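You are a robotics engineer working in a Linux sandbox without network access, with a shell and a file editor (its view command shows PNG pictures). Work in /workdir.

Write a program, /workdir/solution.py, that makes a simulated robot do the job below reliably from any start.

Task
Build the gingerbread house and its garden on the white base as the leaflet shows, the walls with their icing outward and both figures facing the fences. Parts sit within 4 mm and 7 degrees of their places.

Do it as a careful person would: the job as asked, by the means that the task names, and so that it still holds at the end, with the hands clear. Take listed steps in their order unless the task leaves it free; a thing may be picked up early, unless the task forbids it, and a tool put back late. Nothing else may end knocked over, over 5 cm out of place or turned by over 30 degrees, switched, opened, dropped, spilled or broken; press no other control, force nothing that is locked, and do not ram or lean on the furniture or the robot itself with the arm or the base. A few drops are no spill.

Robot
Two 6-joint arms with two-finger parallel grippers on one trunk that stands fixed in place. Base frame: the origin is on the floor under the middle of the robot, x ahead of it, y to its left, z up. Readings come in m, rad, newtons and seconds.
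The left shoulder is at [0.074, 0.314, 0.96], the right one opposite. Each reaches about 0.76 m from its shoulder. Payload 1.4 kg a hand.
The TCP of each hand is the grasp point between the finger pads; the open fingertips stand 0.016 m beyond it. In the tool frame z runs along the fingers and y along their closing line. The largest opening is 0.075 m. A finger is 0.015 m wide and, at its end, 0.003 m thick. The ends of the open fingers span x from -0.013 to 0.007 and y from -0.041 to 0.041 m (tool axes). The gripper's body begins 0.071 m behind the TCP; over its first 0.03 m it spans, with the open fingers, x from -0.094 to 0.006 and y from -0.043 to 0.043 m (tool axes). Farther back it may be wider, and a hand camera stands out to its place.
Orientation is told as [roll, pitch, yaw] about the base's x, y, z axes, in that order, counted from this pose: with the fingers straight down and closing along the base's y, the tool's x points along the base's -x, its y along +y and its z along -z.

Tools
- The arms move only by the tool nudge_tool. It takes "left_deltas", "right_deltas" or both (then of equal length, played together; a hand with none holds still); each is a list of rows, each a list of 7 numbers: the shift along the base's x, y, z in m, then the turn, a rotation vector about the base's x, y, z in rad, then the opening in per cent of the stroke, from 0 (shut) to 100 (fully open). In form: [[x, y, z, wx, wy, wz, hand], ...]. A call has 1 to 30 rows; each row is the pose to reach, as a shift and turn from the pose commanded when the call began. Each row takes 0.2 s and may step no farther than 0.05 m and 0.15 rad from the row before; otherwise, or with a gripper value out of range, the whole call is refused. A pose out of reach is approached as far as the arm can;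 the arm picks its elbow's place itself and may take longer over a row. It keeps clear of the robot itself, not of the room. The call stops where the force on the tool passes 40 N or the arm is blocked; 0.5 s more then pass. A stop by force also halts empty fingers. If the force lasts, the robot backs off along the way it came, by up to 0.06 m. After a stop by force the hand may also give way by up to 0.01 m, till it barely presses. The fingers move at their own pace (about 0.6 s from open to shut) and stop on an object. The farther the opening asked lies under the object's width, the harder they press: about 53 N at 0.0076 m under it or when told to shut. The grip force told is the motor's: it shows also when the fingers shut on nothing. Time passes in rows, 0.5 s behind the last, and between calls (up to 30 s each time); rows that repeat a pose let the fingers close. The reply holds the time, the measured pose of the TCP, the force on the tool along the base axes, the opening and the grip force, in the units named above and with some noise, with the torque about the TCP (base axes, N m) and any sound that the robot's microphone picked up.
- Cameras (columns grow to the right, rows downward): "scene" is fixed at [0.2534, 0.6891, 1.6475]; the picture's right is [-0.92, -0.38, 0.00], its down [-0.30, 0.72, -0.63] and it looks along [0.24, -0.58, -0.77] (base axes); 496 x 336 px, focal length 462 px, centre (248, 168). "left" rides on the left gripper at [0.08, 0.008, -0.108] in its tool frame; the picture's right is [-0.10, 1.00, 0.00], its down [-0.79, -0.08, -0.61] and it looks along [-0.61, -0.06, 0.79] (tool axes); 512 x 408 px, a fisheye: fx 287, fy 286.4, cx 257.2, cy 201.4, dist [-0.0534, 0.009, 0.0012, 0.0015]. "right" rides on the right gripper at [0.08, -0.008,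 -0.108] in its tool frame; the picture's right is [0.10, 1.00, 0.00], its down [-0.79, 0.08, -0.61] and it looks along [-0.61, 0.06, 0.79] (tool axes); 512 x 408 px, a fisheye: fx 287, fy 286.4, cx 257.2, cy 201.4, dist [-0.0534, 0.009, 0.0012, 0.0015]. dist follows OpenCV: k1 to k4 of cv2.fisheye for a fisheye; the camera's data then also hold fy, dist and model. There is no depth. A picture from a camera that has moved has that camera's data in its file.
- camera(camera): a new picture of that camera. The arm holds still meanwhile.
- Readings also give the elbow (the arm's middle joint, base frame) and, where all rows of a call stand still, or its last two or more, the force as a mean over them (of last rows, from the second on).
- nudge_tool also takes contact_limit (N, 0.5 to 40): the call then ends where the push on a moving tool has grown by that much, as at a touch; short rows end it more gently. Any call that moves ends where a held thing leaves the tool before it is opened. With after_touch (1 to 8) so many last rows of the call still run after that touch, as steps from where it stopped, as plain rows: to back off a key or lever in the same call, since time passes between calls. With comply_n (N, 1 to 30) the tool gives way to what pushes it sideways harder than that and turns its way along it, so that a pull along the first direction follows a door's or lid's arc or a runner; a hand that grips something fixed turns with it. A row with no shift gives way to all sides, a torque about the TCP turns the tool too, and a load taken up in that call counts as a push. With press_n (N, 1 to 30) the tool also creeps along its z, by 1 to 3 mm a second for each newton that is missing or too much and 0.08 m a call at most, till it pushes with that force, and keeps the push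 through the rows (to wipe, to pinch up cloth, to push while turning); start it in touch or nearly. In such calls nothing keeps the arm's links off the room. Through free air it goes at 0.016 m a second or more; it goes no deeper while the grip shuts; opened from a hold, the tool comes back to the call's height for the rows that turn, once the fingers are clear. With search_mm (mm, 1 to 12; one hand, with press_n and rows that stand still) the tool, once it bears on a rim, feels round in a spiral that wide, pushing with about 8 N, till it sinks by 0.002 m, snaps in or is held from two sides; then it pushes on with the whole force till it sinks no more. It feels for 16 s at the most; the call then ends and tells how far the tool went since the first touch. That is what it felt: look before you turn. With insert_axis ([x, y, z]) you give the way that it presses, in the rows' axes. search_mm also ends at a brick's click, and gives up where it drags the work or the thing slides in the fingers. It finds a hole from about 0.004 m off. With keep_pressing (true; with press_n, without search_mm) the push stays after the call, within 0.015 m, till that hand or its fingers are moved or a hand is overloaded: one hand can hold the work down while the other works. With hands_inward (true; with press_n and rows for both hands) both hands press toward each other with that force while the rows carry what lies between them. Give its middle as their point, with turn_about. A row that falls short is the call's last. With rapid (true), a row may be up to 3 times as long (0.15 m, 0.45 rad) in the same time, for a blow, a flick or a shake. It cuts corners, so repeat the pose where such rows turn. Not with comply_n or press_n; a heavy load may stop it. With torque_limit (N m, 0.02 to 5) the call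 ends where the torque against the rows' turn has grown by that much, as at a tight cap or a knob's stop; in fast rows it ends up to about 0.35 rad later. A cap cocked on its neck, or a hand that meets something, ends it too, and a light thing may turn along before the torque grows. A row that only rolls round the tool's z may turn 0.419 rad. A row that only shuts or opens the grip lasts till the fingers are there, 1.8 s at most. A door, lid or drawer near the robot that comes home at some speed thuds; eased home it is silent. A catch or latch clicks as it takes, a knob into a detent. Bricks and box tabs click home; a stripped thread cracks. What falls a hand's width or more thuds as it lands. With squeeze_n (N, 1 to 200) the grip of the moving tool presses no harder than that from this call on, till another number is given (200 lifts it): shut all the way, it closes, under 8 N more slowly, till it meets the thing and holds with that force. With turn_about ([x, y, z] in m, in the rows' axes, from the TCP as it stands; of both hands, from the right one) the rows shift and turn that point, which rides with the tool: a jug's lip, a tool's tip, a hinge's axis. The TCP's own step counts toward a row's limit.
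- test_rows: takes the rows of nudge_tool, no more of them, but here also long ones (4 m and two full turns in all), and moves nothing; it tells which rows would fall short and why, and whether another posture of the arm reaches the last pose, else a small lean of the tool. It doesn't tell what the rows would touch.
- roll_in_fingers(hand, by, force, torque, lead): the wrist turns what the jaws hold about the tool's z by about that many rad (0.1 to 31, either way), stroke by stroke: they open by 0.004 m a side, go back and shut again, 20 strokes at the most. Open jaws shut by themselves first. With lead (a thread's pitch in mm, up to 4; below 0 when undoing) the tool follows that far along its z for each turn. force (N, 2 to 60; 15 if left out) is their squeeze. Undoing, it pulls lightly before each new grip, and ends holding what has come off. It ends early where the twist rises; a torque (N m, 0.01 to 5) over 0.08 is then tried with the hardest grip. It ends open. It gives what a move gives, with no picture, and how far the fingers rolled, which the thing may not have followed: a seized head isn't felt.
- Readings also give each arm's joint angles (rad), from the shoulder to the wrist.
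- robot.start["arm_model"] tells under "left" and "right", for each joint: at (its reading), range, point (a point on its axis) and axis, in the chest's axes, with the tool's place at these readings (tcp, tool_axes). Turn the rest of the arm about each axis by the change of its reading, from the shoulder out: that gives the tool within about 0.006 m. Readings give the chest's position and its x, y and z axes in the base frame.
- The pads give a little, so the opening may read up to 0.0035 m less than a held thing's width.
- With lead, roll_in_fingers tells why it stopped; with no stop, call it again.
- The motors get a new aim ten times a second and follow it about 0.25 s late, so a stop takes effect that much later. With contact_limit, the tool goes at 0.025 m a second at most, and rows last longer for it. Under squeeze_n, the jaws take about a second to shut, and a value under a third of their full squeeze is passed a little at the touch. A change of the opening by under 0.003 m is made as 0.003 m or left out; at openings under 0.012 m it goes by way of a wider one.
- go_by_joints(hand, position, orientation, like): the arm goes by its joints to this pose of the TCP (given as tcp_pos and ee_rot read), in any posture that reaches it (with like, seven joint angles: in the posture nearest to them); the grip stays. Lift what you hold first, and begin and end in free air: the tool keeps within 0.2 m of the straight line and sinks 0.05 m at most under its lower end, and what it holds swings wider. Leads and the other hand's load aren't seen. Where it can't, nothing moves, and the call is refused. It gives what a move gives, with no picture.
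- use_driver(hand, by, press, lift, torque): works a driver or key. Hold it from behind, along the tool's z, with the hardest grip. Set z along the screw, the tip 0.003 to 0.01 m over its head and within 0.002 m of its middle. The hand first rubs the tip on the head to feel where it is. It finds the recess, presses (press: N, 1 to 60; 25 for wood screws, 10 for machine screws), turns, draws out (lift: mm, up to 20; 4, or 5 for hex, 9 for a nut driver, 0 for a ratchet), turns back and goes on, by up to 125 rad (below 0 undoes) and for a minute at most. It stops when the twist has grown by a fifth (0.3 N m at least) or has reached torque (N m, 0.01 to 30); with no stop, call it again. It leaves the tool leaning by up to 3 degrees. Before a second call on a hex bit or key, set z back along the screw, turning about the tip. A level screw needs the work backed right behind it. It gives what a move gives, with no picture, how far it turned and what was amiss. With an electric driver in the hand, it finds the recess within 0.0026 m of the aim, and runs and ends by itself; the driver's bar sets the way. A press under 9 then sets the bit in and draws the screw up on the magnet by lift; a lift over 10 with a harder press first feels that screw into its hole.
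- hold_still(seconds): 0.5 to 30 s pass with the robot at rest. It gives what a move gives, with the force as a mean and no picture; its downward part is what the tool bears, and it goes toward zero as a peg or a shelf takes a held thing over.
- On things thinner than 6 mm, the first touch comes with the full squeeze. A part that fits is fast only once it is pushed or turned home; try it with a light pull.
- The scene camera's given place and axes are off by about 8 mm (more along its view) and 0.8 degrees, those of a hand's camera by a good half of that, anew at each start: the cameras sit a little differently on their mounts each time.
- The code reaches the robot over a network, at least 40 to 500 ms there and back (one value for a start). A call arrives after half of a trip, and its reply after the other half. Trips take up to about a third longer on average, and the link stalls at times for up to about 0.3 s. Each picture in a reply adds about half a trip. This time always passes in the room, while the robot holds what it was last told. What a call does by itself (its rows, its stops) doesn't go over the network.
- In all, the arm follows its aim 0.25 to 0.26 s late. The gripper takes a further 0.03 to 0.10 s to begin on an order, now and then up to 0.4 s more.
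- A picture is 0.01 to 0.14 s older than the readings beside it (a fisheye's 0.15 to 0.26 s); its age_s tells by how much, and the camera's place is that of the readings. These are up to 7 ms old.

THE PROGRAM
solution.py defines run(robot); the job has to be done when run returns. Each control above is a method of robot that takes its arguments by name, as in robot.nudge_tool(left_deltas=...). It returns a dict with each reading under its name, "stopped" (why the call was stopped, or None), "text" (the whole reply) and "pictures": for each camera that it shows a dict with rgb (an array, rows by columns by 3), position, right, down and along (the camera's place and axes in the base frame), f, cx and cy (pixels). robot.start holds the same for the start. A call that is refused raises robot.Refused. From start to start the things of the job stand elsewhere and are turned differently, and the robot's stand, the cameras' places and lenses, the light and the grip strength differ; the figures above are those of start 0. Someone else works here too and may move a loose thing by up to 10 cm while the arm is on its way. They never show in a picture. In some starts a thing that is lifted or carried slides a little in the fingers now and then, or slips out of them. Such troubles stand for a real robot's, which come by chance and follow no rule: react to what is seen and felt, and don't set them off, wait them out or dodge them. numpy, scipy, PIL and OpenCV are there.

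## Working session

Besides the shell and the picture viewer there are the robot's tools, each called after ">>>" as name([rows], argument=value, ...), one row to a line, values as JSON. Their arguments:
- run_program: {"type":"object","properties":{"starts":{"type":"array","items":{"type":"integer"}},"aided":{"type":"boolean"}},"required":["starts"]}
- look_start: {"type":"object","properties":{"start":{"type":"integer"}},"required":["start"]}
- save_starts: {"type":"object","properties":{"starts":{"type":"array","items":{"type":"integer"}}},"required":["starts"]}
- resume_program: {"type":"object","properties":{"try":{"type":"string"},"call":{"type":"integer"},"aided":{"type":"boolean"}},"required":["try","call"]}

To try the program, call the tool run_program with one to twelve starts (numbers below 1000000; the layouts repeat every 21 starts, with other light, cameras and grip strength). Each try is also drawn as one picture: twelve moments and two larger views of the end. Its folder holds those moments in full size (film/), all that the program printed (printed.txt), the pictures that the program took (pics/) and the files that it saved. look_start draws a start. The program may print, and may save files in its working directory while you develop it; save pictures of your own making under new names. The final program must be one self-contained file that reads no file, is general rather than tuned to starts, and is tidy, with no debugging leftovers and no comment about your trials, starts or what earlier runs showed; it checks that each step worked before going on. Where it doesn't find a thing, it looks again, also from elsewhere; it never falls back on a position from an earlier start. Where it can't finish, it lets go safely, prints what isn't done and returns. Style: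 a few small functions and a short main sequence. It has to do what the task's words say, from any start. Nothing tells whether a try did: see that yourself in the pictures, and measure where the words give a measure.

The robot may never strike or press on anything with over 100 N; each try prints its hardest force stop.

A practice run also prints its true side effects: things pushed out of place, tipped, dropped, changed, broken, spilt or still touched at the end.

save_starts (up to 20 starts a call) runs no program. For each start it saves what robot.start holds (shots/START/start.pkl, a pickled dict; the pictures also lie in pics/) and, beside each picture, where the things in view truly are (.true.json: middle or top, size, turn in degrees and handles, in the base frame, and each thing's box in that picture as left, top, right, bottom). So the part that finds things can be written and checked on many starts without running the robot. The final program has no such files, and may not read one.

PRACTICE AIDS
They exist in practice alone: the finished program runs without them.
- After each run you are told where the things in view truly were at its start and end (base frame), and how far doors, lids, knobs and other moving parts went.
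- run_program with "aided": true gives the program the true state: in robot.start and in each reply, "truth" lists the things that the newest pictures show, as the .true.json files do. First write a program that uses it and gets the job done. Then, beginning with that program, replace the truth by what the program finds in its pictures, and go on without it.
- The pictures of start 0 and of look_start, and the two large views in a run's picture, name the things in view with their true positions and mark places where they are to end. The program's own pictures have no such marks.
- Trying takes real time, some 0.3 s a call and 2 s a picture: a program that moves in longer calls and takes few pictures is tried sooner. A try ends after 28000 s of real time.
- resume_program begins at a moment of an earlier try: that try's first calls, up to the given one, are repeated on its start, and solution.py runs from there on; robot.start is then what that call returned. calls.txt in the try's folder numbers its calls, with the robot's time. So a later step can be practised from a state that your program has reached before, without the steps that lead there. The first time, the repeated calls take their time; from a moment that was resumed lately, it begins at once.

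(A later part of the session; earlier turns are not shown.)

>>> run_program(starts=[273,275,277,278,282,283,285,286,288,290,291,276], aided=true)

```text
start 273: the program ran to its end; ended at 1399 s after 513 calls; force stops 0; side effects: none; picture: runs/043_start273/film.png
truly, at the start (base frame, m): gingerbread gable middle [0.685, 0.295, 0.807], turned -90.0 degrees; gingerbread wall middle [0.575, 0.295, 0.784], turned -90.0 degrees; gingerbread roof panel middle [0.555, -0.172, 0.764], turned 96.0 degrees; gingerbread figure middle [0.46, 0.337, 0.787], turned -90.0 degrees; wafer fence middle [0.43, 0.105, 0.772], turned -90.0 degrees; gingerbread gable middle [0.63, 0.295, 0.807], turned -90.0 degrees; gingerbread wall middle [0.52, 0.295, 0.784], turned -90.0 degrees; gingerbread roof panel middle [0.72, -0.196, 0.764], turned -44.0 degrees; gingerbread figure middle [0.46, 0.253, 0.787], turned -90.0 degrees; wafer fence middle [0.43, -0.005, 0.772], turned -90.0 degrees; chocolate chimney middle [0.469, 0.076, 0.772], turned 18.0 degrees; forked tree half middle [0.43, -0.115, 0.792], turned -90.0 degrees; pointed tree half middle [0.43, -0.218, 0.799], turned -90.0 degrees; peppermint stick middle [0.5, -0.235, 0.787], turned -90.0 degrees; pastry board middle [0.57, 0.05, 0.754], turned -90.0 degrees; grooved house base middle [0.61, 0.05, 0.763], turned -90.0 degrees
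truly, at the end (base frame, m): gingerbread gable middle [0.555, 0.051, 0.815], turned -89.0 degrees; gingerbread wall middle [0.603, 0.096, 0.792], turned -179.0 degrees; gingerbread roof panel middle [0.603, 0.089, 0.854], turned -89.0 degrees; gingerbread figure middle [0.46, 0.337, 0.787], turned -90.0 degrees; wafer fence middle [0.43, 0.105, 0.772], turned -90.0 degrees; gingerbread gable middle [0.653, 0.052, 0.815], turned 91.0 degrees; gingerbread wall middle [0.605, 0.007, 0.792], turned 1.0 degrees; gingerbread roof panel middle [0.604, 0.014, 0.854], turned -89.0 degrees; gingerbread figure middle [0.46, 0.253, 0.787], turned -90.0 degrees; wafer fence middle [0.43, -0.005, 0.772], turned -90.0 degrees; chocolate chimney middle [0.605, 0.052, 0.888], turned 91.0 degrees; forked tree half middle [0.609, -0.062, 0.8], turned -89.0 degrees; pointed tree half middle [0.495, -0.131, 0.799], turned -150.0 degrees; peppermint stick middle [0.5, -0.235, 0.787], turned -90.0 degrees; grooved house base middle [0.569, 0.051, 0.763], turned -89.0 degrees; pastry board middle [0.57, 0.05, 0.754], turned -90.0 degrees

start 275: the program ran to its end; ended at 1459 s after 602 calls; force stops 0; side effects: none; picture: runs/043_start275/film.png
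truly, at the start (base frame, m): gingerbread gable middle [0.535, 0.145, 0.807], turned -90.0 degrees; gingerbread wall middle [0.425, 0.145, 0.784], turned -90.0 degrees; gingerbread roof panel middle [0.437, -0.348, 0.764], turned 0.0 degrees; gingerbread figure middle [0.31, 0.187, 0.787], turned -90.0 degrees; wafer fence middle [0.28, -0.045, 0.772], turned -90.0 degrees; gingerbread gable middle [0.48, 0.145, 0.807], turned -90.0 degrees; gingerbread wall middle [0.37, 0.145, 0.784], turned -90.0 degrees; gingerbread roof panel middle [0.566, -0.368, 0.764], turned 151.0 degrees; gingerbread figure middle [0.31, 0.103, 0.787], turned -90.0 degrees; wafer fence middle [0.28, -0.155, 0.772], turned -90.0 degrees; chocolate chimney middle [0.635, -0.233, 0.755], turned 18.0 degrees; forked tree half middle [0.28, -0.265, 0.792], turned -90.0 degrees; pointed tree half middle [0.28, -0.368, 0.799], turned -90.0 degrees; peppermint stick middle [0.35, -0.385, 0.787], turned -90.0 degrees; grooved house base middle [0.46, -0.1, 0.763], turned -90.0 degrees; pastry board middle [0.42, -0.1, 0.754], turned -90.0 degrees
truly, at the end (base frame, m): gingerbread gable middle [0.548, -0.101, 0.815], turned 90.0 degrees; gingerbread wall middle [0.494, -0.056, 0.792], turned 180.0 degrees; gingerbread roof panel middle [0.493, -0.138, 0.854], turned -90.0 degrees; gingerbread figure middle [0.46, 0.012, 0.795], turned -90.0 degrees; wafer fence middle [0.37, -0.049, 0.78], turned -90.0 degrees; gingerbread gable middle [0.445, -0.1, 0.815], turned -90.0 degrees; gingerbread wall middle [0.495, -0.144, 0.792], turned 0.0 degrees; gingerbread roof panel middle [0.494, -0.063, 0.854], turned -90.0 degrees; gingerbread figure middle [0.415, -0.214, 0.795], turned -91.0 degrees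; wafer fence middle [0.37, -0.153, 0.78], turned -90.0 degrees; chocolate chimney middle [0.494, -0.1, 0.888], turned -90.0 degrees; forked tree half middle [0.5, -0.214, 0.8], turned -90.0 degrees; pointed tree half middle [0.5, -0.214, 0.807], turned 0.0 degrees; peppermint stick middle [0.375, 0.02, 0.795], turned -90.0 degrees

start 277: the program ran to its end; ended at 1557 s after 602 calls; force stops 0; side effects: none; picture: runs/043_start277/film.png
truly, at the start (base frame, m): gingerbread gable middle [0.635, 0.195, 0.807], turned -90.0 degrees; gingerbread wall middle [0.525, 0.195, 0.784], turned -90.0 degrees; gingerbread roof panel middle [0.537, -0.298, 0.764], turned 0.0 degrees; gingerbread figure middle [0.41, 0.237, 0.787], turned -90.0 degrees; wafer fence middle [0.38, 0.005, 0.772], turned -90.0 degrees; gingerbread gable middle [0.58, 0.195, 0.807], turned -90.0 degrees; gingerbread wall middle [0.47, 0.195, 0.784], turned -90.0 degrees; gingerbread roof panel middle [0.676, -0.31, 0.764], turned 100.0 degrees; gingerbread figure middle [0.41, 0.153, 0.787], turned -90.0 degrees; wafer fence middle [0.38, -0.105, 0.772], turned -90.0 degrees; chocolate chimney middle [0.431, -0.288, 0.772], turned -154.0 degrees; forked tree half middle [0.38, -0.215, 0.792], turned -90.0 degrees; pointed tree half middle [0.38, -0.318, 0.799], turned -90.0 degrees; peppermint stick middle [0.45, -0.335, 0.787], turned -90.0 degrees; pastry board middle [0.52, -0.05, 0.754], turned -90.0 degrees; grooved house base middle [0.56, -0.05, 0.763], turned -90.0 degrees
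truly, at the end (base frame, m): gingerbread gable middle [0.503, -0.048, 0.815], turned -92.0 degrees; gingerbread wall middle [0.552, -0.094, 0.792], turned -2.0 degrees; gingerbread roof panel middle [0.552, -0.088, 0.854], turned -92.0 degrees; gingerbread figure middle [0.521, 0.064, 0.795], turned -91.0 degrees; wafer fence middle [0.429, 0.006, 0.78], turned -91.0 degrees; gingerbread gable middle [0.602, -0.051, 0.815], turned 88.0 degrees; gingerbread roof panel middle [0.552, -0.012, 0.854], turned 88.0 degrees; gingerbread figure middle [0.469, -0.161, 0.795], turned -92.0 degrees; wafer fence middle [0.426, -0.098, 0.78], turned -92.0 degrees; chocolate chimney middle [0.553, -0.05, 0.888], turned -92.0 degrees; forked tree half middle [0.554, -0.164, 0.8], turned -92.0 degrees; pointed tree half middle [0.555, -0.163, 0.807], turned -2.0 degrees; peppermint stick middle [0.436, 0.074, 0.795], turned -92.0 degrees

start 278: the program ran to its end; ended at 1892 s after 725 calls; force stops 0; side effects: none; picture: runs/043_start278/film.png
truly, at the start (base frame, m): gingerbread gable middle [0.685, 0.245, 0.807], turned -90.0 degrees; gingerbread wall middle [0.575, 0.245, 0.784], turned -90.0 degrees; gingerbread roof panel middle [0.587, -0.248, 0.764], turned 0.0 degrees; gingerbread figure middle [0.46, 0.287, 0.787], turned -90.0 degrees; wafer fence middle [0.43, 0.055, 0.772], turned -90.0 degrees; gingerbread gable middle [0.63, 0.245, 0.807], turned -90.0 degrees; gingerbread wall middle [0.52, 0.245, 0.784], turned -90.0 degrees; gingerbread roof panel middle [0.708, -0.263, 0.764], turned 36.0 degrees; gingerbread figure middle [0.46, 0.203, 0.787], turned -90.0 degrees; wafer fence middle [0.43, -0.055, 0.772], turned -90.0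 degrees; chocolate chimney middle [0.467, -0.233, 0.772], turned 101.0 degrees; forked tree half middle [0.43, -0.165, 0.792], turned -90.0 degrees; pointed tree half middle [0.43, -0.268, 0.799], turned -90.0 degrees; peppermint stick middle [0.5, -0.285, 0.787], turned -90.0 degrees; pastry board middle [0.57, 0.0, 0.754], turned -90.0 degrees; grooved house base middle [0.61, 0.0, 0.763], turned -90.0 degrees
truly, at the end (base frame, m): gingerbread gable middle [0.553, -0.002, 0.815], turned -92.0 degrees; gingerbread wall middle [0.604, 0.041, 0.792], turned 178.0 degrees; gingerbread roof panel middle [0.604, 0.034, 0.854], turned 88.0 degrees; gingerbread figure middle [0.571, 0.109, 0.795], turned -92.0 degrees; wafer fence middle [0.48, 0.053, 0.78], turned -92.0 degrees; gingerbread gable middle [0.652, -0.005, 0.815], turned 88.0 degrees; gingerbread wall middle [0.601, -0.048, 0.792], turned -2.0 degrees; gingerbread roof panel middle [0.602, -0.041, 0.854], turned 88.0 degrees; gingerbread figure middle [0.518, -0.115, 0.795], turned -92.0 degrees; wafer fence middle [0.476, -0.051, 0.78], turned -92.0 degrees; chocolate chimney middle [0.601, -0.003, 0.888], turned -92.0 degrees; forked tree half middle [0.604, -0.118, 0.8], turned 88.0 degrees; pointed tree half middle [0.604, -0.118, 0.807], turned 178.0 degrees; peppermint stick middle [0.487, 0.12, 0.795], turned -92.0 degrees

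start 282: the program ran to its end; ended at 2173 s after 871 calls; force stops 0; side effects: none; picture: runs/043_start282/film.png
truly, at the start (base frame, m): gingerbread gable middle [0.685, 0.145, 0.807], turned -90.0 degrees; gingerbread wall middle [0.575, 0.145, 0.784], turned -90.0 degrees; gingerbread roof panel middle [0.587, -0.348, 0.764], turned 0.0 degrees; gingerbread figure middle [0.46, 0.187, 0.787], turned -90.0 degrees; wafer fence middle [0.43, -0.045, 0.772], turned -90.0 degrees; gingerbread gable middle [0.63, 0.145, 0.807], turned -90.0 degrees; gingerbread wall middle [0.52, 0.145, 0.784], turned -90.0 degrees; gingerbread roof panel middle [0.703, -0.354, 0.764], turned 151.0 degrees; gingerbread figure middle [0.46, 0.103, 0.787], turned -90.0 degrees; wafer fence middle [0.43, -0.155, 0.772], turned -90.0 degrees; chocolate chimney middle [0.518, -0.346, 0.772], turned -15.0 degrees; forked tree half middle [0.43, -0.265, 0.792], turned -90.0 degrees; pointed tree half middle [0.43, -0.368, 0.799], turned -90.0 degrees; peppermint stick middle [0.5, -0.385, 0.787], turned -90.0 degrees; pastry board middle [0.57, -0.1, 0.754], turned -90.0 degrees; grooved house base middle [0.61, -0.1, 0.763], turned -90.0 degrees
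truly, at the end (base frame, m): gingerbread gable middle [0.557, -0.098, 0.815], turned -91.0 degrees; gingerbread roof panel middle [0.607, -0.061, 0.854], turned -91.0 degrees; gingerbread figure middle [0.574, 0.014, 0.795], turned -91.0 degrees; wafer fence middle [0.483, -0.044, 0.78], turned -91.0 degrees; gingerbread gable middle [0.657, -0.099, 0.815], turned 89.0 degrees; gingerbread wall middle [0.606, -0.143, 0.792], turned -1.0 degrees; gingerbread roof panel middle [0.607, -0.136, 0.854], turned 89.0 degrees; gingerbread figure middle [0.525, -0.211, 0.795], turned -91.0 degrees; wafer fence middle [0.481, -0.149, 0.78], turned -91.0 degrees; chocolate chimney middle [0.608, -0.099, 0.888], turned 89.0 degrees; forked tree half middle [0.611, -0.213, 0.8], turned 89.0 degrees; pointed tree half middle [0.61, -0.213, 0.807], turned -1.0 degrees; peppermint stick middle [0.489, 0.023, 0.795], turned -91.0 degrees

start 283: the program ran to its end; ended at 1837 s after 701 calls; force stops 0; side effects: none; picture: runs/043_start283/film.png
truly, at the start (base frame, m): gingerbread gable middle [0.635, 0.195, 0.807], turned -90.0 degrees; gingerbread wall middle [0.525, 0.195, 0.784], turned -90.0 degrees; gingerbread roof panel middle [0.514, -0.258, 0.764], turned 90.0 degrees; gingerbread figure middle [0.41, 0.237, 0.787], turned -90.0 degrees; wafer fence middle [0.38, 0.005, 0.772], turned -90.0 degrees; gingerbread gable middle [0.58, 0.195, 0.807], turned -90.0 degrees; gingerbread wall middle [0.47, 0.195, 0.784], turned -90.0 degrees; gingerbread roof panel middle [0.647, -0.298, 0.764], turned 0.0 degrees; gingerbread figure middle [0.41, 0.153, 0.787], turned -90.0 degrees; wafer fence middle [0.38, -0.105, 0.772], turned -90.0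 degrees; chocolate chimney middle [0.418, -0.092, 0.772], turned -94.0 degrees; forked tree half middle [0.38, -0.215, 0.792], turned -90.0 degrees; pointed tree half middle [0.38, -0.318, 0.799], turned -90.0 degrees; peppermint stick middle [0.45, -0.335, 0.787], turned -90.0 degrees; pastry board middle [0.52, -0.05, 0.754], turned -90.0 degrees; grooved house base middle [0.56, -0.05, 0.763], turned -90.0 degrees
truly, at the end (base frame, m): gingerbread gable middle [0.503, -0.047, 0.815], turned -92.0 degrees; gingerbread wall middle [0.551, -0.094, 0.792], turned -2.0 degrees; gingerbread roof panel middle [0.554, -0.011, 0.854], turned 88.0 degrees; gingerbread figure middle [0.521, 0.064, 0.795], turned -92.0 degrees; wafer fence middle [0.429, 0.006, 0.78], turned -92.0 degrees; gingerbread gable middle [0.602, -0.05, 0.815], turned 88.0 degrees; gingerbread wall middle [0.553, -0.004, 0.792], turned 178.0 degrees; gingerbread roof panel middle [0.552, -0.086, 0.854], turned 88.0 degrees; gingerbread figure middle [0.468, -0.161, 0.795], turned -92.0 degrees; wafer fence middle [0.425, -0.097, 0.78], turned 88.0 degrees; chocolate chimney middle [0.552, -0.049, 0.888], turned 88.0 degrees; forked tree half middle [0.554, -0.163, 0.8], turned 88.0 degrees; pointed tree half middle [0.554, -0.163, 0.807], turned -2.0 degrees; peppermint stick middle [0.436, 0.075, 0.795], turned -92.0 degrees

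start 285: the program ran to its end; ended at 673 s after 173 calls; force stops 0; side effects: none; picture: runs/043_start285/film.png
truly, at the start (base frame, m): gingerbread gable middle [0.635, 0.195, 0.807], turned -90.0 degrees; gingerbread wall middle [0.525, 0.195, 0.784], turned -90.0 degrees; gingerbread roof panel middle [0.537, -0.298, 0.764], turned 0.0 degrees; gingerbread figure middle [0.41, 0.237, 0.787], turned -90.0 degrees; wafer fence middle [0.38, 0.005, 0.772], turned -90.0 degrees; gingerbread gable middle [0.58, 0.195, 0.807], turned -90.0 degrees; gingerbread wall middle [0.47, 0.195, 0.784], turned -90.0 degrees; gingerbread roof panel middle [0.695, -0.353, 0.764], turned -94.0 degrees; gingerbread figure middle [0.41, 0.153, 0.787], turned -90.0 degrees; wafer fence middle [0.38, -0.105, 0.772], turned -90.0 degrees; chocolate chimney middle [0.734, -0.185, 0.753], turned -97.0 degrees; forked tree half middle [0.38, -0.215, 0.792], turned -90.0 degrees; pointed tree half middle [0.38, -0.318, 0.799], turned -90.0 degrees; peppermint stick middle [0.45, -0.335, 0.787], turned -90.0 degrees; pastry board middle [0.52, -0.05, 0.754], turned -90.0 degrees; grooved house base middle [0.56, -0.05, 0.763], turned -90.0 degrees
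truly, at the end (base frame, m): gingerbread gable middle [0.635, 0.195, 0.807], turned -90.0 degrees; gingerbread wall middle [0.525, 0.195, 0.784], turned -90.0 degrees; gingerbread roof panel middle [0.572, -0.3, 0.764], turned 1.0 degrees; gingerbread figure middle [0.41, 0.237, 0.787], turned -90.0 degrees; wafer fence middle [0.38, 0.005, 0.772], turned -90.0 degrees; gingerbread gable middle [0.58, 0.195, 0.807], turned -90.0 degrees; gingerbread wall middle [0.47, 0.195, 0.784], turned -90.0 degrees; gingerbread roof panel middle [0.695, -0.353, 0.764], turned -94.0 degrees; gingerbread figure middle [0.41, 0.153, 0.787], turned -90.0 degrees; wafer fence middle [0.38, -0.105, 0.772], turned -90.0 degrees; chocolate chimney middle [0.734, -0.185, 0.753], turned -97.0 degrees; forked tree half middle [0.38, -0.215, 0.792], turned -90.0 degrees; pointed tree half middle [0.38, -0.318, 0.799], turned -90.0 degrees; peppermint stick middle [0.45, -0.335, 0.787], turned -90.0 degrees

start 286: the program ran to its end; ended at 1469 s after 612 calls; force stops 0; side effects: none; picture: runs/043_start286/film.png
truly, at the start (base frame, m): gingerbread gable middle [0.685, 0.295, 0.807], turned -90.0 degrees; gingerbread wall middle [0.575, 0.295, 0.784], turned -90.0 degrees; gingerbread roof panel middle [0.587, -0.198, 0.764], turned 0.0 degrees; gingerbread figure middle [0.46, 0.337, 0.787], turned -90.0 degrees; wafer fence middle [0.43, 0.105, 0.772], turned -90.0 degrees; gingerbread gable middle [0.63, 0.295, 0.807], turned -90.0 degrees; gingerbread wall middle [0.52, 0.295, 0.784], turned -90.0 degrees; gingerbread roof panel middle [0.732, -0.195, 0.764], turned 61.0 degrees; gingerbread figure middle [0.46, 0.253, 0.787], turned -90.0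 degrees; wafer fence middle [0.43, -0.005, 0.772], turned -90.0 degrees; chocolate chimney middle [0.498, -0.158, 0.772], turned -90.0 degrees; forked tree half middle [0.43, -0.115, 0.792], turned -90.0 degrees; pointed tree half middle [0.43, -0.218, 0.799], turned -90.0 degrees; peppermint stick middle [0.5, -0.235, 0.787], turned -90.0 degrees
truly, at the end (base frame, m): gingerbread gable middle [0.555, 0.049, 0.815], turned -89.0 degrees; gingerbread wall middle [0.604, 0.095, 0.792], turned -179.0 degrees; gingerbread roof panel middle [0.603, 0.088, 0.854], turned 91.0 degrees; gingerbread figure middle [0.567, 0.161, 0.795], turned -89.0 degrees; wafer fence middle [0.481, -0.005, 0.78], turned -89.0 degrees; gingerbread gable middle [0.654, 0.051, 0.815], turned 91.0 degrees; gingerbread wall middle [0.605, 0.006, 0.792], turned 1.0 degrees; gingerbread roof panel middle [0.604, 0.012, 0.854], turned 91.0 degrees; gingerbread figure middle [0.527, -0.065, 0.795], turned -89.0 degrees; wafer fence middle [0.478, 0.1, 0.78], turned -89.0 degrees; chocolate chimney middle [0.606, 0.05, 0.888], turned -89.0 degrees; forked tree half middle [0.612, -0.063, 0.8], turned -89.0 degrees; pointed tree half middle [0.612, -0.063, 0.807], turned -179.0 degrees; peppermint stick middle [0.481, 0.167, 0.795], turned -90.0 degrees

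start 288: the program ran to its end; ended at 1575 s after 594 calls; force stops 0; side effects: none; picture: runs/043_start288/film.png
truly, at the start (base frame, m): gingerbread gable middle [0.585, 0.345, 0.807], turned -90.0 degrees; gingerbread wall middle [0.475, 0.345, 0.784], turned -90.0 degrees; gingerbread roof panel middle [0.487, -0.148, 0.764], turned 0.0 degrees; gingerbread figure middle [0.36, 0.387, 0.787], turned -90.0 degrees; wafer fence middle [0.33, 0.155, 0.772], turned -90.0 degrees; gingerbread gable middle [0.53, 0.345, 0.807], turned -90.0 degrees; gingerbread wall middle [0.42, 0.345, 0.784], turned -90.0 degrees; gingerbread roof panel middle [0.597, -0.148, 0.764], turned 0.0 degrees; gingerbread figure middle [0.36, 0.303, 0.787], turned -90.0 degrees; wafer fence middle [0.33, 0.045, 0.772], turned -90.0 degrees; chocolate chimney middle [0.685, -0.091, 0.753], turned -63.0 degrees; forked tree half middle [0.33, -0.065, 0.792], turned -90.0 degrees; pointed tree half middle [0.33, -0.168, 0.799], turned -90.0 degrees; peppermint stick middle [0.4, -0.185, 0.787], turned -90.0 degrees; pastry board middle [0.47, 0.1, 0.754], turned -90.0 degrees; grooved house base middle [0.51, 0.1, 0.763], turned -90.0 degrees
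truly, at the end (base frame, m): gingerbread gable middle [0.496, 0.1, 0.815], turned -90.0 degrees; gingerbread wall middle [0.546, 0.056, 0.792], turned 0.0 degrees; gingerbread roof panel middle [0.544, 0.137, 0.854], turned 90.0 degrees; gingerbread figure middle [0.51, 0.211, 0.795], turned -90.0 degrees; wafer fence middle [0.42, 0.152, 0.78], turned -90.0 degrees; gingerbread gable middle [0.595, 0.1, 0.815], turned 90.0 degrees; gingerbread wall middle [0.545, 0.144, 0.792], turned 180.0 degrees; gingerbread roof panel middle [0.545, 0.062, 0.854], turned 90.0 degrees; gingerbread figure middle [0.465, -0.014, 0.795], turned -90.0 degrees; wafer fence middle [0.42, 0.048, 0.78], turned -90.0 degrees; chocolate chimney middle [0.544, 0.1, 0.888], turned -90.0 degrees; forked tree half middle [0.55, -0.014, 0.8], turned -90.0 degrees; pointed tree half middle [0.55, -0.014, 0.807], turned 0.0 degrees; peppermint stick middle [0.425, 0.22, 0.795], turned -90.0 degrees

start 290: the program ran to its end; ended at 1637 s after 680 calls; force stops 0; side effects: none; picture: runs/043_start290/film.png
truly, at the start (base frame, m): gingerbread gable middle [0.635, 0.245, 0.807], turned -90.0 degrees; gingerbread wall middle [0.525, 0.245, 0.784], turned -90.0 degrees; gingerbread roof panel middle [0.537, -0.248, 0.764], turned 0.0 degrees; gingerbread figure middle [0.41, 0.287, 0.787], turned -90.0 degrees; wafer fence middle [0.38, 0.055, 0.772], turned -90.0 degrees; gingerbread gable middle [0.58, 0.245, 0.807], turned -90.0 degrees; gingerbread wall middle [0.47, 0.245, 0.784], turned -90.0 degrees; gingerbread roof panel middle [0.659, -0.258, 0.764], turned 167.0 degrees; gingerbread figure middle [0.41, 0.203, 0.787], turned -90.0 degrees; wafer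 fence middle [0.38, -0.055, 0.772], turned -90.0 degrees; chocolate chimney middle [0.419, -0.218, 0.772], turned 155.0 degrees; forked tree half middle [0.38, -0.165, 0.792], turned -90.0 degrees; pointed tree half middle [0.38, -0.268, 0.799], turned -90.0 degrees; peppermint stick middle [0.45, -0.285, 0.787], turned -90.0 degrees
truly, at the end (base frame, m): gingerbread gable middle [0.502, -0.002, 0.815], turned -88.0 degrees; gingerbread wall middle [0.554, -0.045, 0.792], turned 2.0 degrees; gingerbread roof panel middle [0.55, 0.037, 0.854], turned -88.0 degrees; gingerbread figure middle [0.513, 0.111, 0.795], turned -88.0 degrees; wafer fence middle [0.429, -0.057, 0.78], turned -88.0 degrees; gingerbread gable middle [0.604, 0.001, 0.815], turned 92.0 degrees; gingerbread wall middle [0.55, 0.044, 0.792], turned -178.0 degrees; gingerbread roof panel middle [0.554, -0.038, 0.854], turned 92.0 degrees; gingerbread figure middle [0.476, -0.117, 0.795], turned -88.0 degrees; wafer fence middle [0.425, 0.048, 0.78], turned -88.0 degrees; chocolate chimney middle [0.552, 0.0, 0.888], turned 92.0 degrees; forked tree half middle [0.561, -0.114, 0.8], turned 92.0 degrees; pointed tree half middle [0.561, -0.114, 0.807], turned -178.0 degrees; peppermint stick middle [0.428, 0.115, 0.795], turned -88.0 degrees

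start 291: the program ran to its end; ended at 1654 s after 669 calls; force stops 0; side effects: none; picture: runs/043_start291/film.png
truly, at the start (base frame, m): gingerbread gable middle [0.585, 0.195, 0.807], turned -90.0 degrees; gingerbread wall middle [0.475, 0.195, 0.784], turned -90.0 degrees; gingerbread roof panel middle [0.487, -0.298, 0.764], turned 0.0 degrees; gingerbread figure middle [0.36, 0.237, 0.787], turned -90.0 degrees; wafer fence middle [0.33, 0.005, 0.772], turned -90.0 degrees; gingerbread gable middle [0.53, 0.195, 0.807], turned -90.0 degrees; gingerbread wall middle [0.42, 0.195, 0.784], turned -90.0 degrees; gingerbread roof panel middle [0.597, -0.298, 0.764], turned 0.0 degrees; gingerbread figure middle [0.36, 0.153, 0.787], turned -90.0 degrees; wafer fence middle [0.33, -0.105, 0.772], turned -90.0 degrees; chocolate chimney middle [0.363, -0.094, 0.772], turned 90.0 degrees; forked tree half middle [0.33, -0.215, 0.792], turned -90.0 degrees; pointed tree half middle [0.33, -0.318, 0.799], turned -90.0 degrees; peppermint stick middle [0.4, -0.335, 0.787], turned -90.0 degrees; pastry board middle [0.47, -0.05, 0.754], turned -90.0 degrees; grooved house base middle [0.51, -0.05, 0.763], turned -90.0 degrees
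truly, at the end (base frame, m): gingerbread gable middle [0.494, -0.05, 0.815], turned -90.0 degrees; gingerbread wall middle [0.545, -0.094, 0.792], turned 0.0 degrees; gingerbread roof panel middle [0.545, -0.012, 0.854], turned -90.0 degrees; gingerbread figure middle [0.51, 0.062, 0.795], turned -90.0 degrees; wafer fence middle [0.42, 0.002, 0.78], turned -90.0 degrees; gingerbread gable middle [0.595, -0.05, 0.815], turned 90.0 degrees; gingerbread wall middle [0.545, -0.006, 0.792], turned 180.0 degrees; gingerbread roof panel middle [0.546, -0.087, 0.854], turned 90.0 degrees; gingerbread figure middle [0.465, -0.165, 0.795], turned -90.0 degrees; wafer fence middle [0.42, -0.103, 0.78], turned -91.0 degrees; chocolate chimney middle [0.546, -0.05, 0.888], turned 90.0 degrees; forked tree half middle [0.55, -0.164, 0.8], turned -91.0 degrees; pointed tree half middle [0.55, -0.164, 0.807], turned -1.0 degrees; peppermint stick middle [0.425, 0.07, 0.795], turned -90.0 degrees

start 276: the program ran to its end; ended at 1819 s after 700 calls; force stops 0; side effects: none; picture: runs/043_start276/film.png
truly, at the start (base frame, m): gingerbread gable middle [0.635, 0.195, 0.807], turned -90.0 degrees; gingerbread wall middle [0.525, 0.195, 0.784], turned -90.0 degrees; gingerbread roof panel middle [0.537, -0.298, 0.764], turned 0.0 degrees; gingerbread figure middle [0.41, 0.237, 0.787], turned -90.0 degrees; wafer fence middle [0.38, 0.005, 0.772], turned -90.0 degrees; gingerbread gable middle [0.58, 0.195, 0.807], turned -90.0 degrees; gingerbread wall middle [0.47, 0.195, 0.784], turned -90.0 degrees; gingerbread roof panel middle [0.647, -0.298, 0.764], turned 0.0 degrees; gingerbread figure middle [0.41, 0.153, 0.787], turned -90.0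 degrees; wafer fence middle [0.38, -0.105, 0.772], turned -90.0 degrees; chocolate chimney middle [0.416, -0.354, 0.772], turned -84.0 degrees; forked tree half middle [0.38, -0.215, 0.792], turned -90.0 degrees; pointed tree half middle [0.38, -0.318, 0.799], turned -90.0 degrees; peppermint stick middle [0.45, -0.335, 0.787], turned -90.0 degrees; pastry board middle [0.52, -0.05, 0.754], turned -90.0 degrees; grooved house base middle [0.56, -0.05, 0.763], turned -90.0 degrees
truly, at the end (base frame, m): gingerbread gable middle [0.503, -0.049, 0.815], turned -92.0 degrees; gingerbread wall middle [0.551, -0.094, 0.792], turned -1.0 degrees; gingerbread roof panel middle [0.553, -0.013, 0.854], turned -92.0 degrees; gingerbread figure middle [0.521, 0.063, 0.795], turned -91.0 degrees; wafer fence middle [0.429, 0.006, 0.78], turned -92.0 degrees; gingerbread gable middle [0.602, -0.052, 0.815], turned 88.0 degrees; gingerbread wall middle [0.553, -0.005, 0.792], turned 178.0 degrees; gingerbread roof panel middle [0.554, -0.088, 0.854], turned 88.0 degrees; gingerbread figure middle [0.47, -0.162, 0.795], turned -92.0 degrees; wafer fence middle [0.426, -0.099, 0.78], turned -91.0 degrees; chocolate chimney middle [0.553, -0.05, 0.888], turned -92.0 degrees; forked tree half middle [0.554, -0.164, 0.8], turned -92.0 degrees; pointed tree half middle [0.555, -0.164, 0.807], turned -2.0 degrees; peppermint stick middle [0.436, 0.073, 0.795], turned -91.0 degrees
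```

```bash
cd /workdir; python3 dev/sum.py 043 2>&1 | cut -c1-260 | head -60; python3 dev/herr.py 043 . 2.8 2>&1 | cut -c1-200 | head -40
```

```text
== 043_start273 layout 0 legs 14 hovers 23  end real 1931 cpu 217 clock 1398
    gable [153] pinch 38.0 > 7.3 mm 7.1 N 1.2 s 
    pointed tree [492] MISHAP the pointed tree has shifted in the fingers
    pointed tree [492] NOT DONE no arm can bring the pointed tree to its place
    pointed tree [513] SCORE gab 0.7/0 gab 0.6/0 wal 0.2/0 wal 0.3/0 roo 0.9/0 roo 0.9/0 chi 1.1/0 for 2.0/4 poi MISSING fig MISSING fig MISSING sti MISSING fen MISSING fen MISSING base moved 41.0
== 043_start275 layout 2 legs 17 hovers 25  end real 2351 cpu 310 clock 1459
    fence [560] placed 0.31 off 0.27 [-0. -0.9 -0.3] [-0.2 1.9 -0.2] | est-true [ 4. 9.1 -0.5] yaw 2.7 tilt 2/0
    audit [602] SCORE gab 3.6/4 gab 0.5/0 wal 1.1/0 wal 0.5/0 roo 1.6/0 roo 2.0/0 chi 1.0/0 for 0.0/0 poi 0.2/0 fig 0.0/1 fig 0.0/0 sti 0.0/0 fen 1.0/0 fen 1.0/0 base moved 0.0
== 043_start276 layout 3 legs 22 hovers 30  end real 2700 cpu 342 clock 1818
    wall [182] MISHAP the wall has shifted in the fingers
    wall [223] MISHAP the wall has shifted in the fingers
    pointed tree [474] MISHAP the pointed tree has shifted in the fingers
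    audit [700] SCORE gab 0.5/0 gab 0.7/0 wal 1.7/0 wal 0.8/1 roo 1.7/0 roo 2.4/0 chi 0.2/0 for 0.3/0 poi 1.1/0 fig 1.1/0 fig 0.9/1 sti 1.5/0 fen 0.9/0 fen 1.2/1 base moved 42.0
== 043_start277 layout 4 legs 15 hovers 28  end real 2305 cpu 263 clock 1556
    gable [148] hovers 4
    wall [272] hovers 4
    chimney [358] placed 0.35 off 1.30 [ 4.5 0.8 -0.1] [-0.3 1.7 -0.3] | est-true [-16.3 -21.4 -0.1] yaw -3.8 tilt 2/0
    audit [602] SCORE gab 0.5/0 gab 0.7/0 wal 0.5/1 wal 0.7/0 roo 2.5/0 roo 0.8/0 chi 0.8/0 for 0.7/0 poi 1.1/0 fig 0.6/0 fig 0.9/1 sti 1.5/0 fen 1.4/1 fen 1.2/0 base moved 42.0
== 043_start278 layout 5 legs 18 hovers 35  end real 2621 cpu 304 clock 1891
    gable [150] hovers 4
    gable [161] pinch 40.0 > 7.6 mm 9.4 N 1.1 s 
    audit [713] placed 0.26 off 0.38 [0. 0.6 0.1] [-0.5 -0.4 -0. ] | est-true [-6.7 -0.8 -0.1] yaw -0.7 tilt 1/0
    audit [718] placed 0.28 off 0.06 [ 0.1 0. -0. ] [-0.2 -0.3 0.1] | est-true [-6. 0.4 -0.3] yaw -0.6 tilt 0/0
    audit [725] SCORE gab 0.5/0 gab 0.7/0 wal 0.6/0 wal 0.5/0 roo 1.0/0 roo 0.6/0 chi 2.0/0 for 0.7/0 poi 0.7/0 fig 1.2/0 fig 1.3/0 sti 0.9/0 fen 0.3/0 fen 0.4/0 base moved 42.0
== 043_start282 layout 9 legs 21 hovers 44  end real 3158 cpu 341 clock 2173
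    gable [152] hovers 4
    gable [204] hovers 4
    gable [221] MISHAP the gable has shifted in the fingers
    forked tree [672] hovers 10
    audit [871] SCORE gab 0.7/0 gab 0.6/0 wal 0.3/0 wal 0.2/0 roo 0.9/0 roo 1.1/0 chi 1.1/0 for 1.0/0 poi 0.4/0 fig 0.2/0 fig 0.0/0 sti 0.5/0 fen 0.5/0 fen 0.6/0 base moved 38.1
== 043_start283 layout 10 legs 20 hovers 25  end real 2680 cpu 333 clock 1837
    wall [194] MISHAP the wall has shifted in the fingers
    wall [277] MISHAP the wall has shifted in the fingers
    wall [313] hovers 4
    audit [695] placed 0.16 off 1.23 [-0.4 1.1 -0.8] [-0.6 -8.6 0. ] | est-true [ -0.9 -10.3 -1.3] yaw 0.1 tilt 9/0
    audit [701] SCORE gab 1.1/0 gab 0.7/0 wal 0.9/0 wal 0.7/0 roo 0.8/0 roo 2.0/0 chi 0.2/0 for 1.1/0 poi 1.1/0 fig 0.6/0 fig 0.1/0 sti 0.3/0 fen 1.1/0 fen 0.4/0 base moved 43.0
== 043_start285 layout 12 legs 0 hovers 0  end real 1024 cpu 231 clock 673
     [171] NOT DONE the chimney was not found
     [173] SCORE gab MISSING gab MISSING wal MISSING wal MISSING roo MISSING roo MISSING chi MISSING for MISSING poi MISSING fig MISSING fig MISSING sti MISSING fen MISSING fen MISSING base moved 0.0
== 043_start286 layout 13 legs 15 hovers 26  end real 2190 cpu 250 clock 1468
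    roof [290] hovers 4
    roof [290] rake 46 24.0 180 [-1. -0.2 0. ] [ 0.9 15. 4.7 4.2 15.5 15. ] [-0.4 -0.7 59.2]
    audit [610] placed 0.64 off 0.81 [ 2.8 -1.2 0.1] [ 0.4 0.5 -0.2] | est-true [8.5 4.9 0.1] yaw 2.8 tilt 1/0
    audit [612] SCORE gab 0.7/0 gab 0.9/0 wal 0.8/0 wal 0.3/0 roo 0.9/0 roo 0.8/0 chi 2.1/0 for 1.1/0 poi 1.1/0 fig 1.0/0 fig 1.0/0 sti 1.8/0 fen 0.5/0 fen 1.8/0 base moved 41.0
== 043_start288 layout 15 legs 16 hovers 27  end real 2257 cpu 268 clock 1575
    roof [256] placed 0.82 off 1.02 [-4. -0.8 -0.2] [-0.1 0. 0.2] | est-true [-2.1 5.5 0.1] yaw 0.4 tilt 40/40
    roof [262] placed 0.80 off 1.04 [-3.8 -0.8 -1.6] [-0. -0.1 0.4] | est-true [-1.5 5.6 -1. ] yaw 0.6 tilt 40/40
    stick [523] hovers 4
    audit [588] placed 0.63 off 0.80 [ 0.4 -1.8 -0.6] [ 0.9 -1. -0.2] | est-true [-0.7 3.7 -0.9] yaw -0.0 tilt 1/0
    audit [588] placed 0.16 off 0.65 [-0.5 -0.1 -0.3] [ 0. -4.6 -0. ] | est-true [-5.6 3.8 -0.6] yaw 0.2 tilt 5/0
    audit [594] SCORE gab 0.5/0 gab 0.5/0 wal 0.5/0 wal 1.1/0 roo 1.6/0 roo 0.4/0 chi 1.0/0 for 0.0/0 poi 0.2/0 fig 0.0/0 fig 1.0/0 sti 0.0/0 fen 0.2/0 fen 0.2/0 base moved 0.0
== 043_start290 layout 17 legs 16 hovers 34  end real 2502 cpu 289 clock 1637
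    gable [151] hovers 5
    wall [286] hovers 7
    roof [319] placed 0.88 off 0.78 [ 2.3 -1.9 -0.9] [ 0.8 -0.2 0.1] | est-true [-0.7 -7.8 -0.9] yaw -0.7 tilt 1/0
    chimney [409] placed 0.32 off 0.67 [-2.4 0.2 -0. ] [ 0.2 -0.9 0.4] | est-true [-7.5 -8.7 -0. ] yaw -0.3 tilt 1/0
    chimney [414] placed 0.66 off 0.97 [4.2 0. 0.3] [-0.1 -1. -0. ] | est-true [-1. -8.6 0.3] yaw -0.8 tilt 1/0
    audit [673] placed 0.26 off 0.07 [ 0.1 -0.2 -0.5] [ 0.4 0. -0. ] | est-true [ 0.5 -7.5 -0.7] yaw -0.9 tilt 0/0
    audit [680] SCORE gab 2.7/3 gab 0.7/0 wal 0.8/0 wal 0.9/0 roo 1.6/0 roo 0.8/0 chi 0.2/0 for 0.5/0 poi 0.5/0 fig 0.5/0 fig 0.1/0 sti 1.0/0 fen 0.4/0 fen 0.9/0 base moved 43.0
== 043_start291 layout 18 legs 20 hovers 34  end real 2466 cpu 322 clock 1654
chimney       n  37 share [31.8 44.  52. ] err p50/90/max [1.4 3.6 4.3] tilt p90/max [1. 2.]
fence         n  47 share [36.2 42.  49. ] err p50/90/max [ 1.1  7.2 12.2] tilt p90/max [1. 1.]
figure        n  80 share [56. 62. 69.] err p50/90/max [0.9 1.6 2.8] tilt p90/max [1. 3.]
forked tree   n  54 share [58.  69.2 73.5] err p50/90/max [1.1 1.7 2.2] tilt p90/max [1. 3.]
gable         n 104 share [52.  60.7 70.5] err p50/90/max [0.9 1.9 4.6] tilt p90/max [1. 1.]
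pointed tree  n  62 share [46.1 66.3 74. ] err p50/90/max [1.3 1.7 2.5] tilt p90/max [1. 1.]
roof          n  90 share [66.5 77.  80.5] err p50/90/max [0.9 1.6 2.2] tilt p90/max [1. 1.]
stick         n  35 share [69.4 72.5 74. ] err p50/90/max [0.8 1.5 2.3] tilt p90/max [1. 1.]
wall          n 119 share [38. 45. 57.] err p50/90/max [1.  2.2 6.9] tilt p90/max [1. 3.]
wall 043_start275 175 2 [35. 47.] err [-1.4 -2.4 -5.9] -2 hold [1.  0.1 1.4] [-0.9  0.4 -0.6] l [-90. 245.]
figure 043_start275 494 3 [64.] err [ 1.4  2.2 -1.1] -1 hold [ 1.9  1.1 -2.2] [-0.1 -0.4 -0.5] l [  0. 112.]
fence 043_start275 579 0 [62. 66.] err [ 4.4 -5.8 -0.1] 1 hold [-0.8 -2.7 -0.1] [-1.3  0.  -0.2] r [-90. -52.]
fence 043_start275 583 1 [42. 42.] err [ 4.8 -5.2 -0.9] -1 hold [-0.7 -2.9 -0.2] [-1.6  0.  -0.2] r [-90. -52.]
fence 043_start275 586 2 [41. 45.] err [ 4.8 -4.9 -1.2] -1 hold [-0.3 -3.   0. ] [-1.4 -0.   0. ] r [-90. -52.]
chimney 043_start276 414 0 [63. 80.] err [-0.5  1.2  3.4] -1 hold [-0.  -0.3 -1.2] [-0.2  0.   0. ] r [35.  0.]
fence 043_start277 576 0 [59. 66.] err [-7.6  8.4  0.7] 0 hold [ 0.1  0.5 -0.5] [0.1 0.  0.1] r [-90. -52.]
fence 043_start277 581 1 [46. 51.] err [-7.5  9.6  0.8] 0 hold [ 0.2  0.6 -0.6] [-0.2  0.   0.1] r [-90. -52.]
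fence 043_start277 585 2 [35. 45.] err [-7.1  9.2  0.3] 0 hold [-0.2  0.8 -0.4] [-0.4 -0.   0. ] r [-90. -52.]
wall 043_start282 349 2 [47. 44.] err [ 0.9 -0.6  6.8] -2 hold [-0.9 -7.5  6.4] [-3.2  0.3  0.2] r [ 35. -44.]
wall 043_start282 353 3 [37. 60.] err [ 2.9  0.1 -1. ] 0 hold [-0.9 -8.1  0.4] [-2.7  0.3  0.2] r [ 35. -44.]
fence 043_start282 846 0 [56. 50.] err [ 3.4 -5.1  0.6] 0 hold [0.6 1.  0. ] [-0.3  0.2  0.3] r [-90. -52.]
fence 043_start282 851 1 [58.] err [ 3.9 -4.7  0.2] 0 hold [ 0.7  1.6 -0.4] [0.3 0.2 0.3] r [-90. -52.]
fence 043_start282 855 2 [39. 43.] err [ 4.  -3.8  0.1] 0 hold [ 0.9  2.6 -1.1] [-0.3  0.2  0.5] r [-90. -52.]
fence 043_start286 586 0 [51. 59.] err [ 3.  -4.7  0.2] -1 hold [ 0.1 -0.8 -5.4] [-1.5  0.2 -0.1] l [-90. -52.]
fence 043_start286 592 1 [52.] err [ 2.7 -6.2 -0.4] -1 hold [-0.  -1.1 -5.6] [-1.5  0.2 -0. ] l [-90. -52.]
fence 043_start286 595 2 [43. 45.] err [ 3.6 -6.2 -0.8] -1 hold [ 0.2 -2.3 -6.5] [-1.9  0.2 -0.2] l [-90. -52.]
gable 043_start288 69 1 [55.] err [ 2.2  1.  -1.9] 0 hold [-0.6 -1.6  0.6] [ 0.5  0.3 -0.4] l [84.  0.]
gable 043_start288 73 2 [61.] err [ 2.8  1.  -0.5] 0 hold [-0.9 -2.2  1.7] [-0.   0.5 -0.5] l [84.  0.]
chimney 043_start288 337 0 [53. 58.] err [-0.3  1.5  3.2] 0 hold [-0.2 -0.   2.7] [-0.  -0.3 -0. ] r [35.  0.]
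chimney 043_start288 341 1 [44. 58.] err [-0.3  0.8  3.6] -1 hold [-0.2 -0.   2.7] [ 0.  -0.4 -0. ] r [35.  0.]
gable 043_start290 90 1 [64. 79.] err [ 1.8 -0.4  4.2] 0 hold [  0.3  -2.1 -18. ] [-0.2  0.5  0.1] l [84.  0.]
wall 043_start290 272 11 [43. 43.] err [-1.8  0.6  2.7] 1 hold [-2.1 -6.9  7.2] [-5.1  0.7  0.3] l [35. 44.]
wall 043_start290 278 12 [45. 45.] err [-1.9 -0.1  2.4] -1 hold [-2.1 -6.5  6.9] [-5.5  0.8  0.3] l [35. 44.]
wall 043_start290 281 13 [37. 39.] err [ 0.5 -0.2  2.9] 0 hold [-2.2 -4.1  7.8] [-5.   0.7  0.3] l [35. 44.]
chimney 043_start290 398 0 [47. 49.] err [-3.6  0.1  0.9] -1 hold [-0.2 -0.1  1.5] [-0.   0.1  0. ] r [35.  0.]
chimney 043_start290 402 1 [42. 50.] err [-4.1  0.3  1.4] -1 hold [-0.2 -0.1  1.4] [-0.   0.1  0. ] r [35.  0.]
fence 043_start290 651 0 [67. 68.] err [-1.9  2.8  0.4] 1 hold [-0.1  0.  -0.6] [-0.5  0.2 -0.1] r [-90. -52.]
fence 043_start290 655 1 [56.] err [-2.1  2.5 -0.1] 0 hold [-0.   0.7 -1.2] [-0.4  0.2 -0.1] r [-90. -52.]
fence 043_start290 658 2 [40. 42.] err [-1.   3.7  0.1] 0 hold [ 0.8  0.8 -1.5] [-1.5  0.1  0.3] r [-90. -52.]
```

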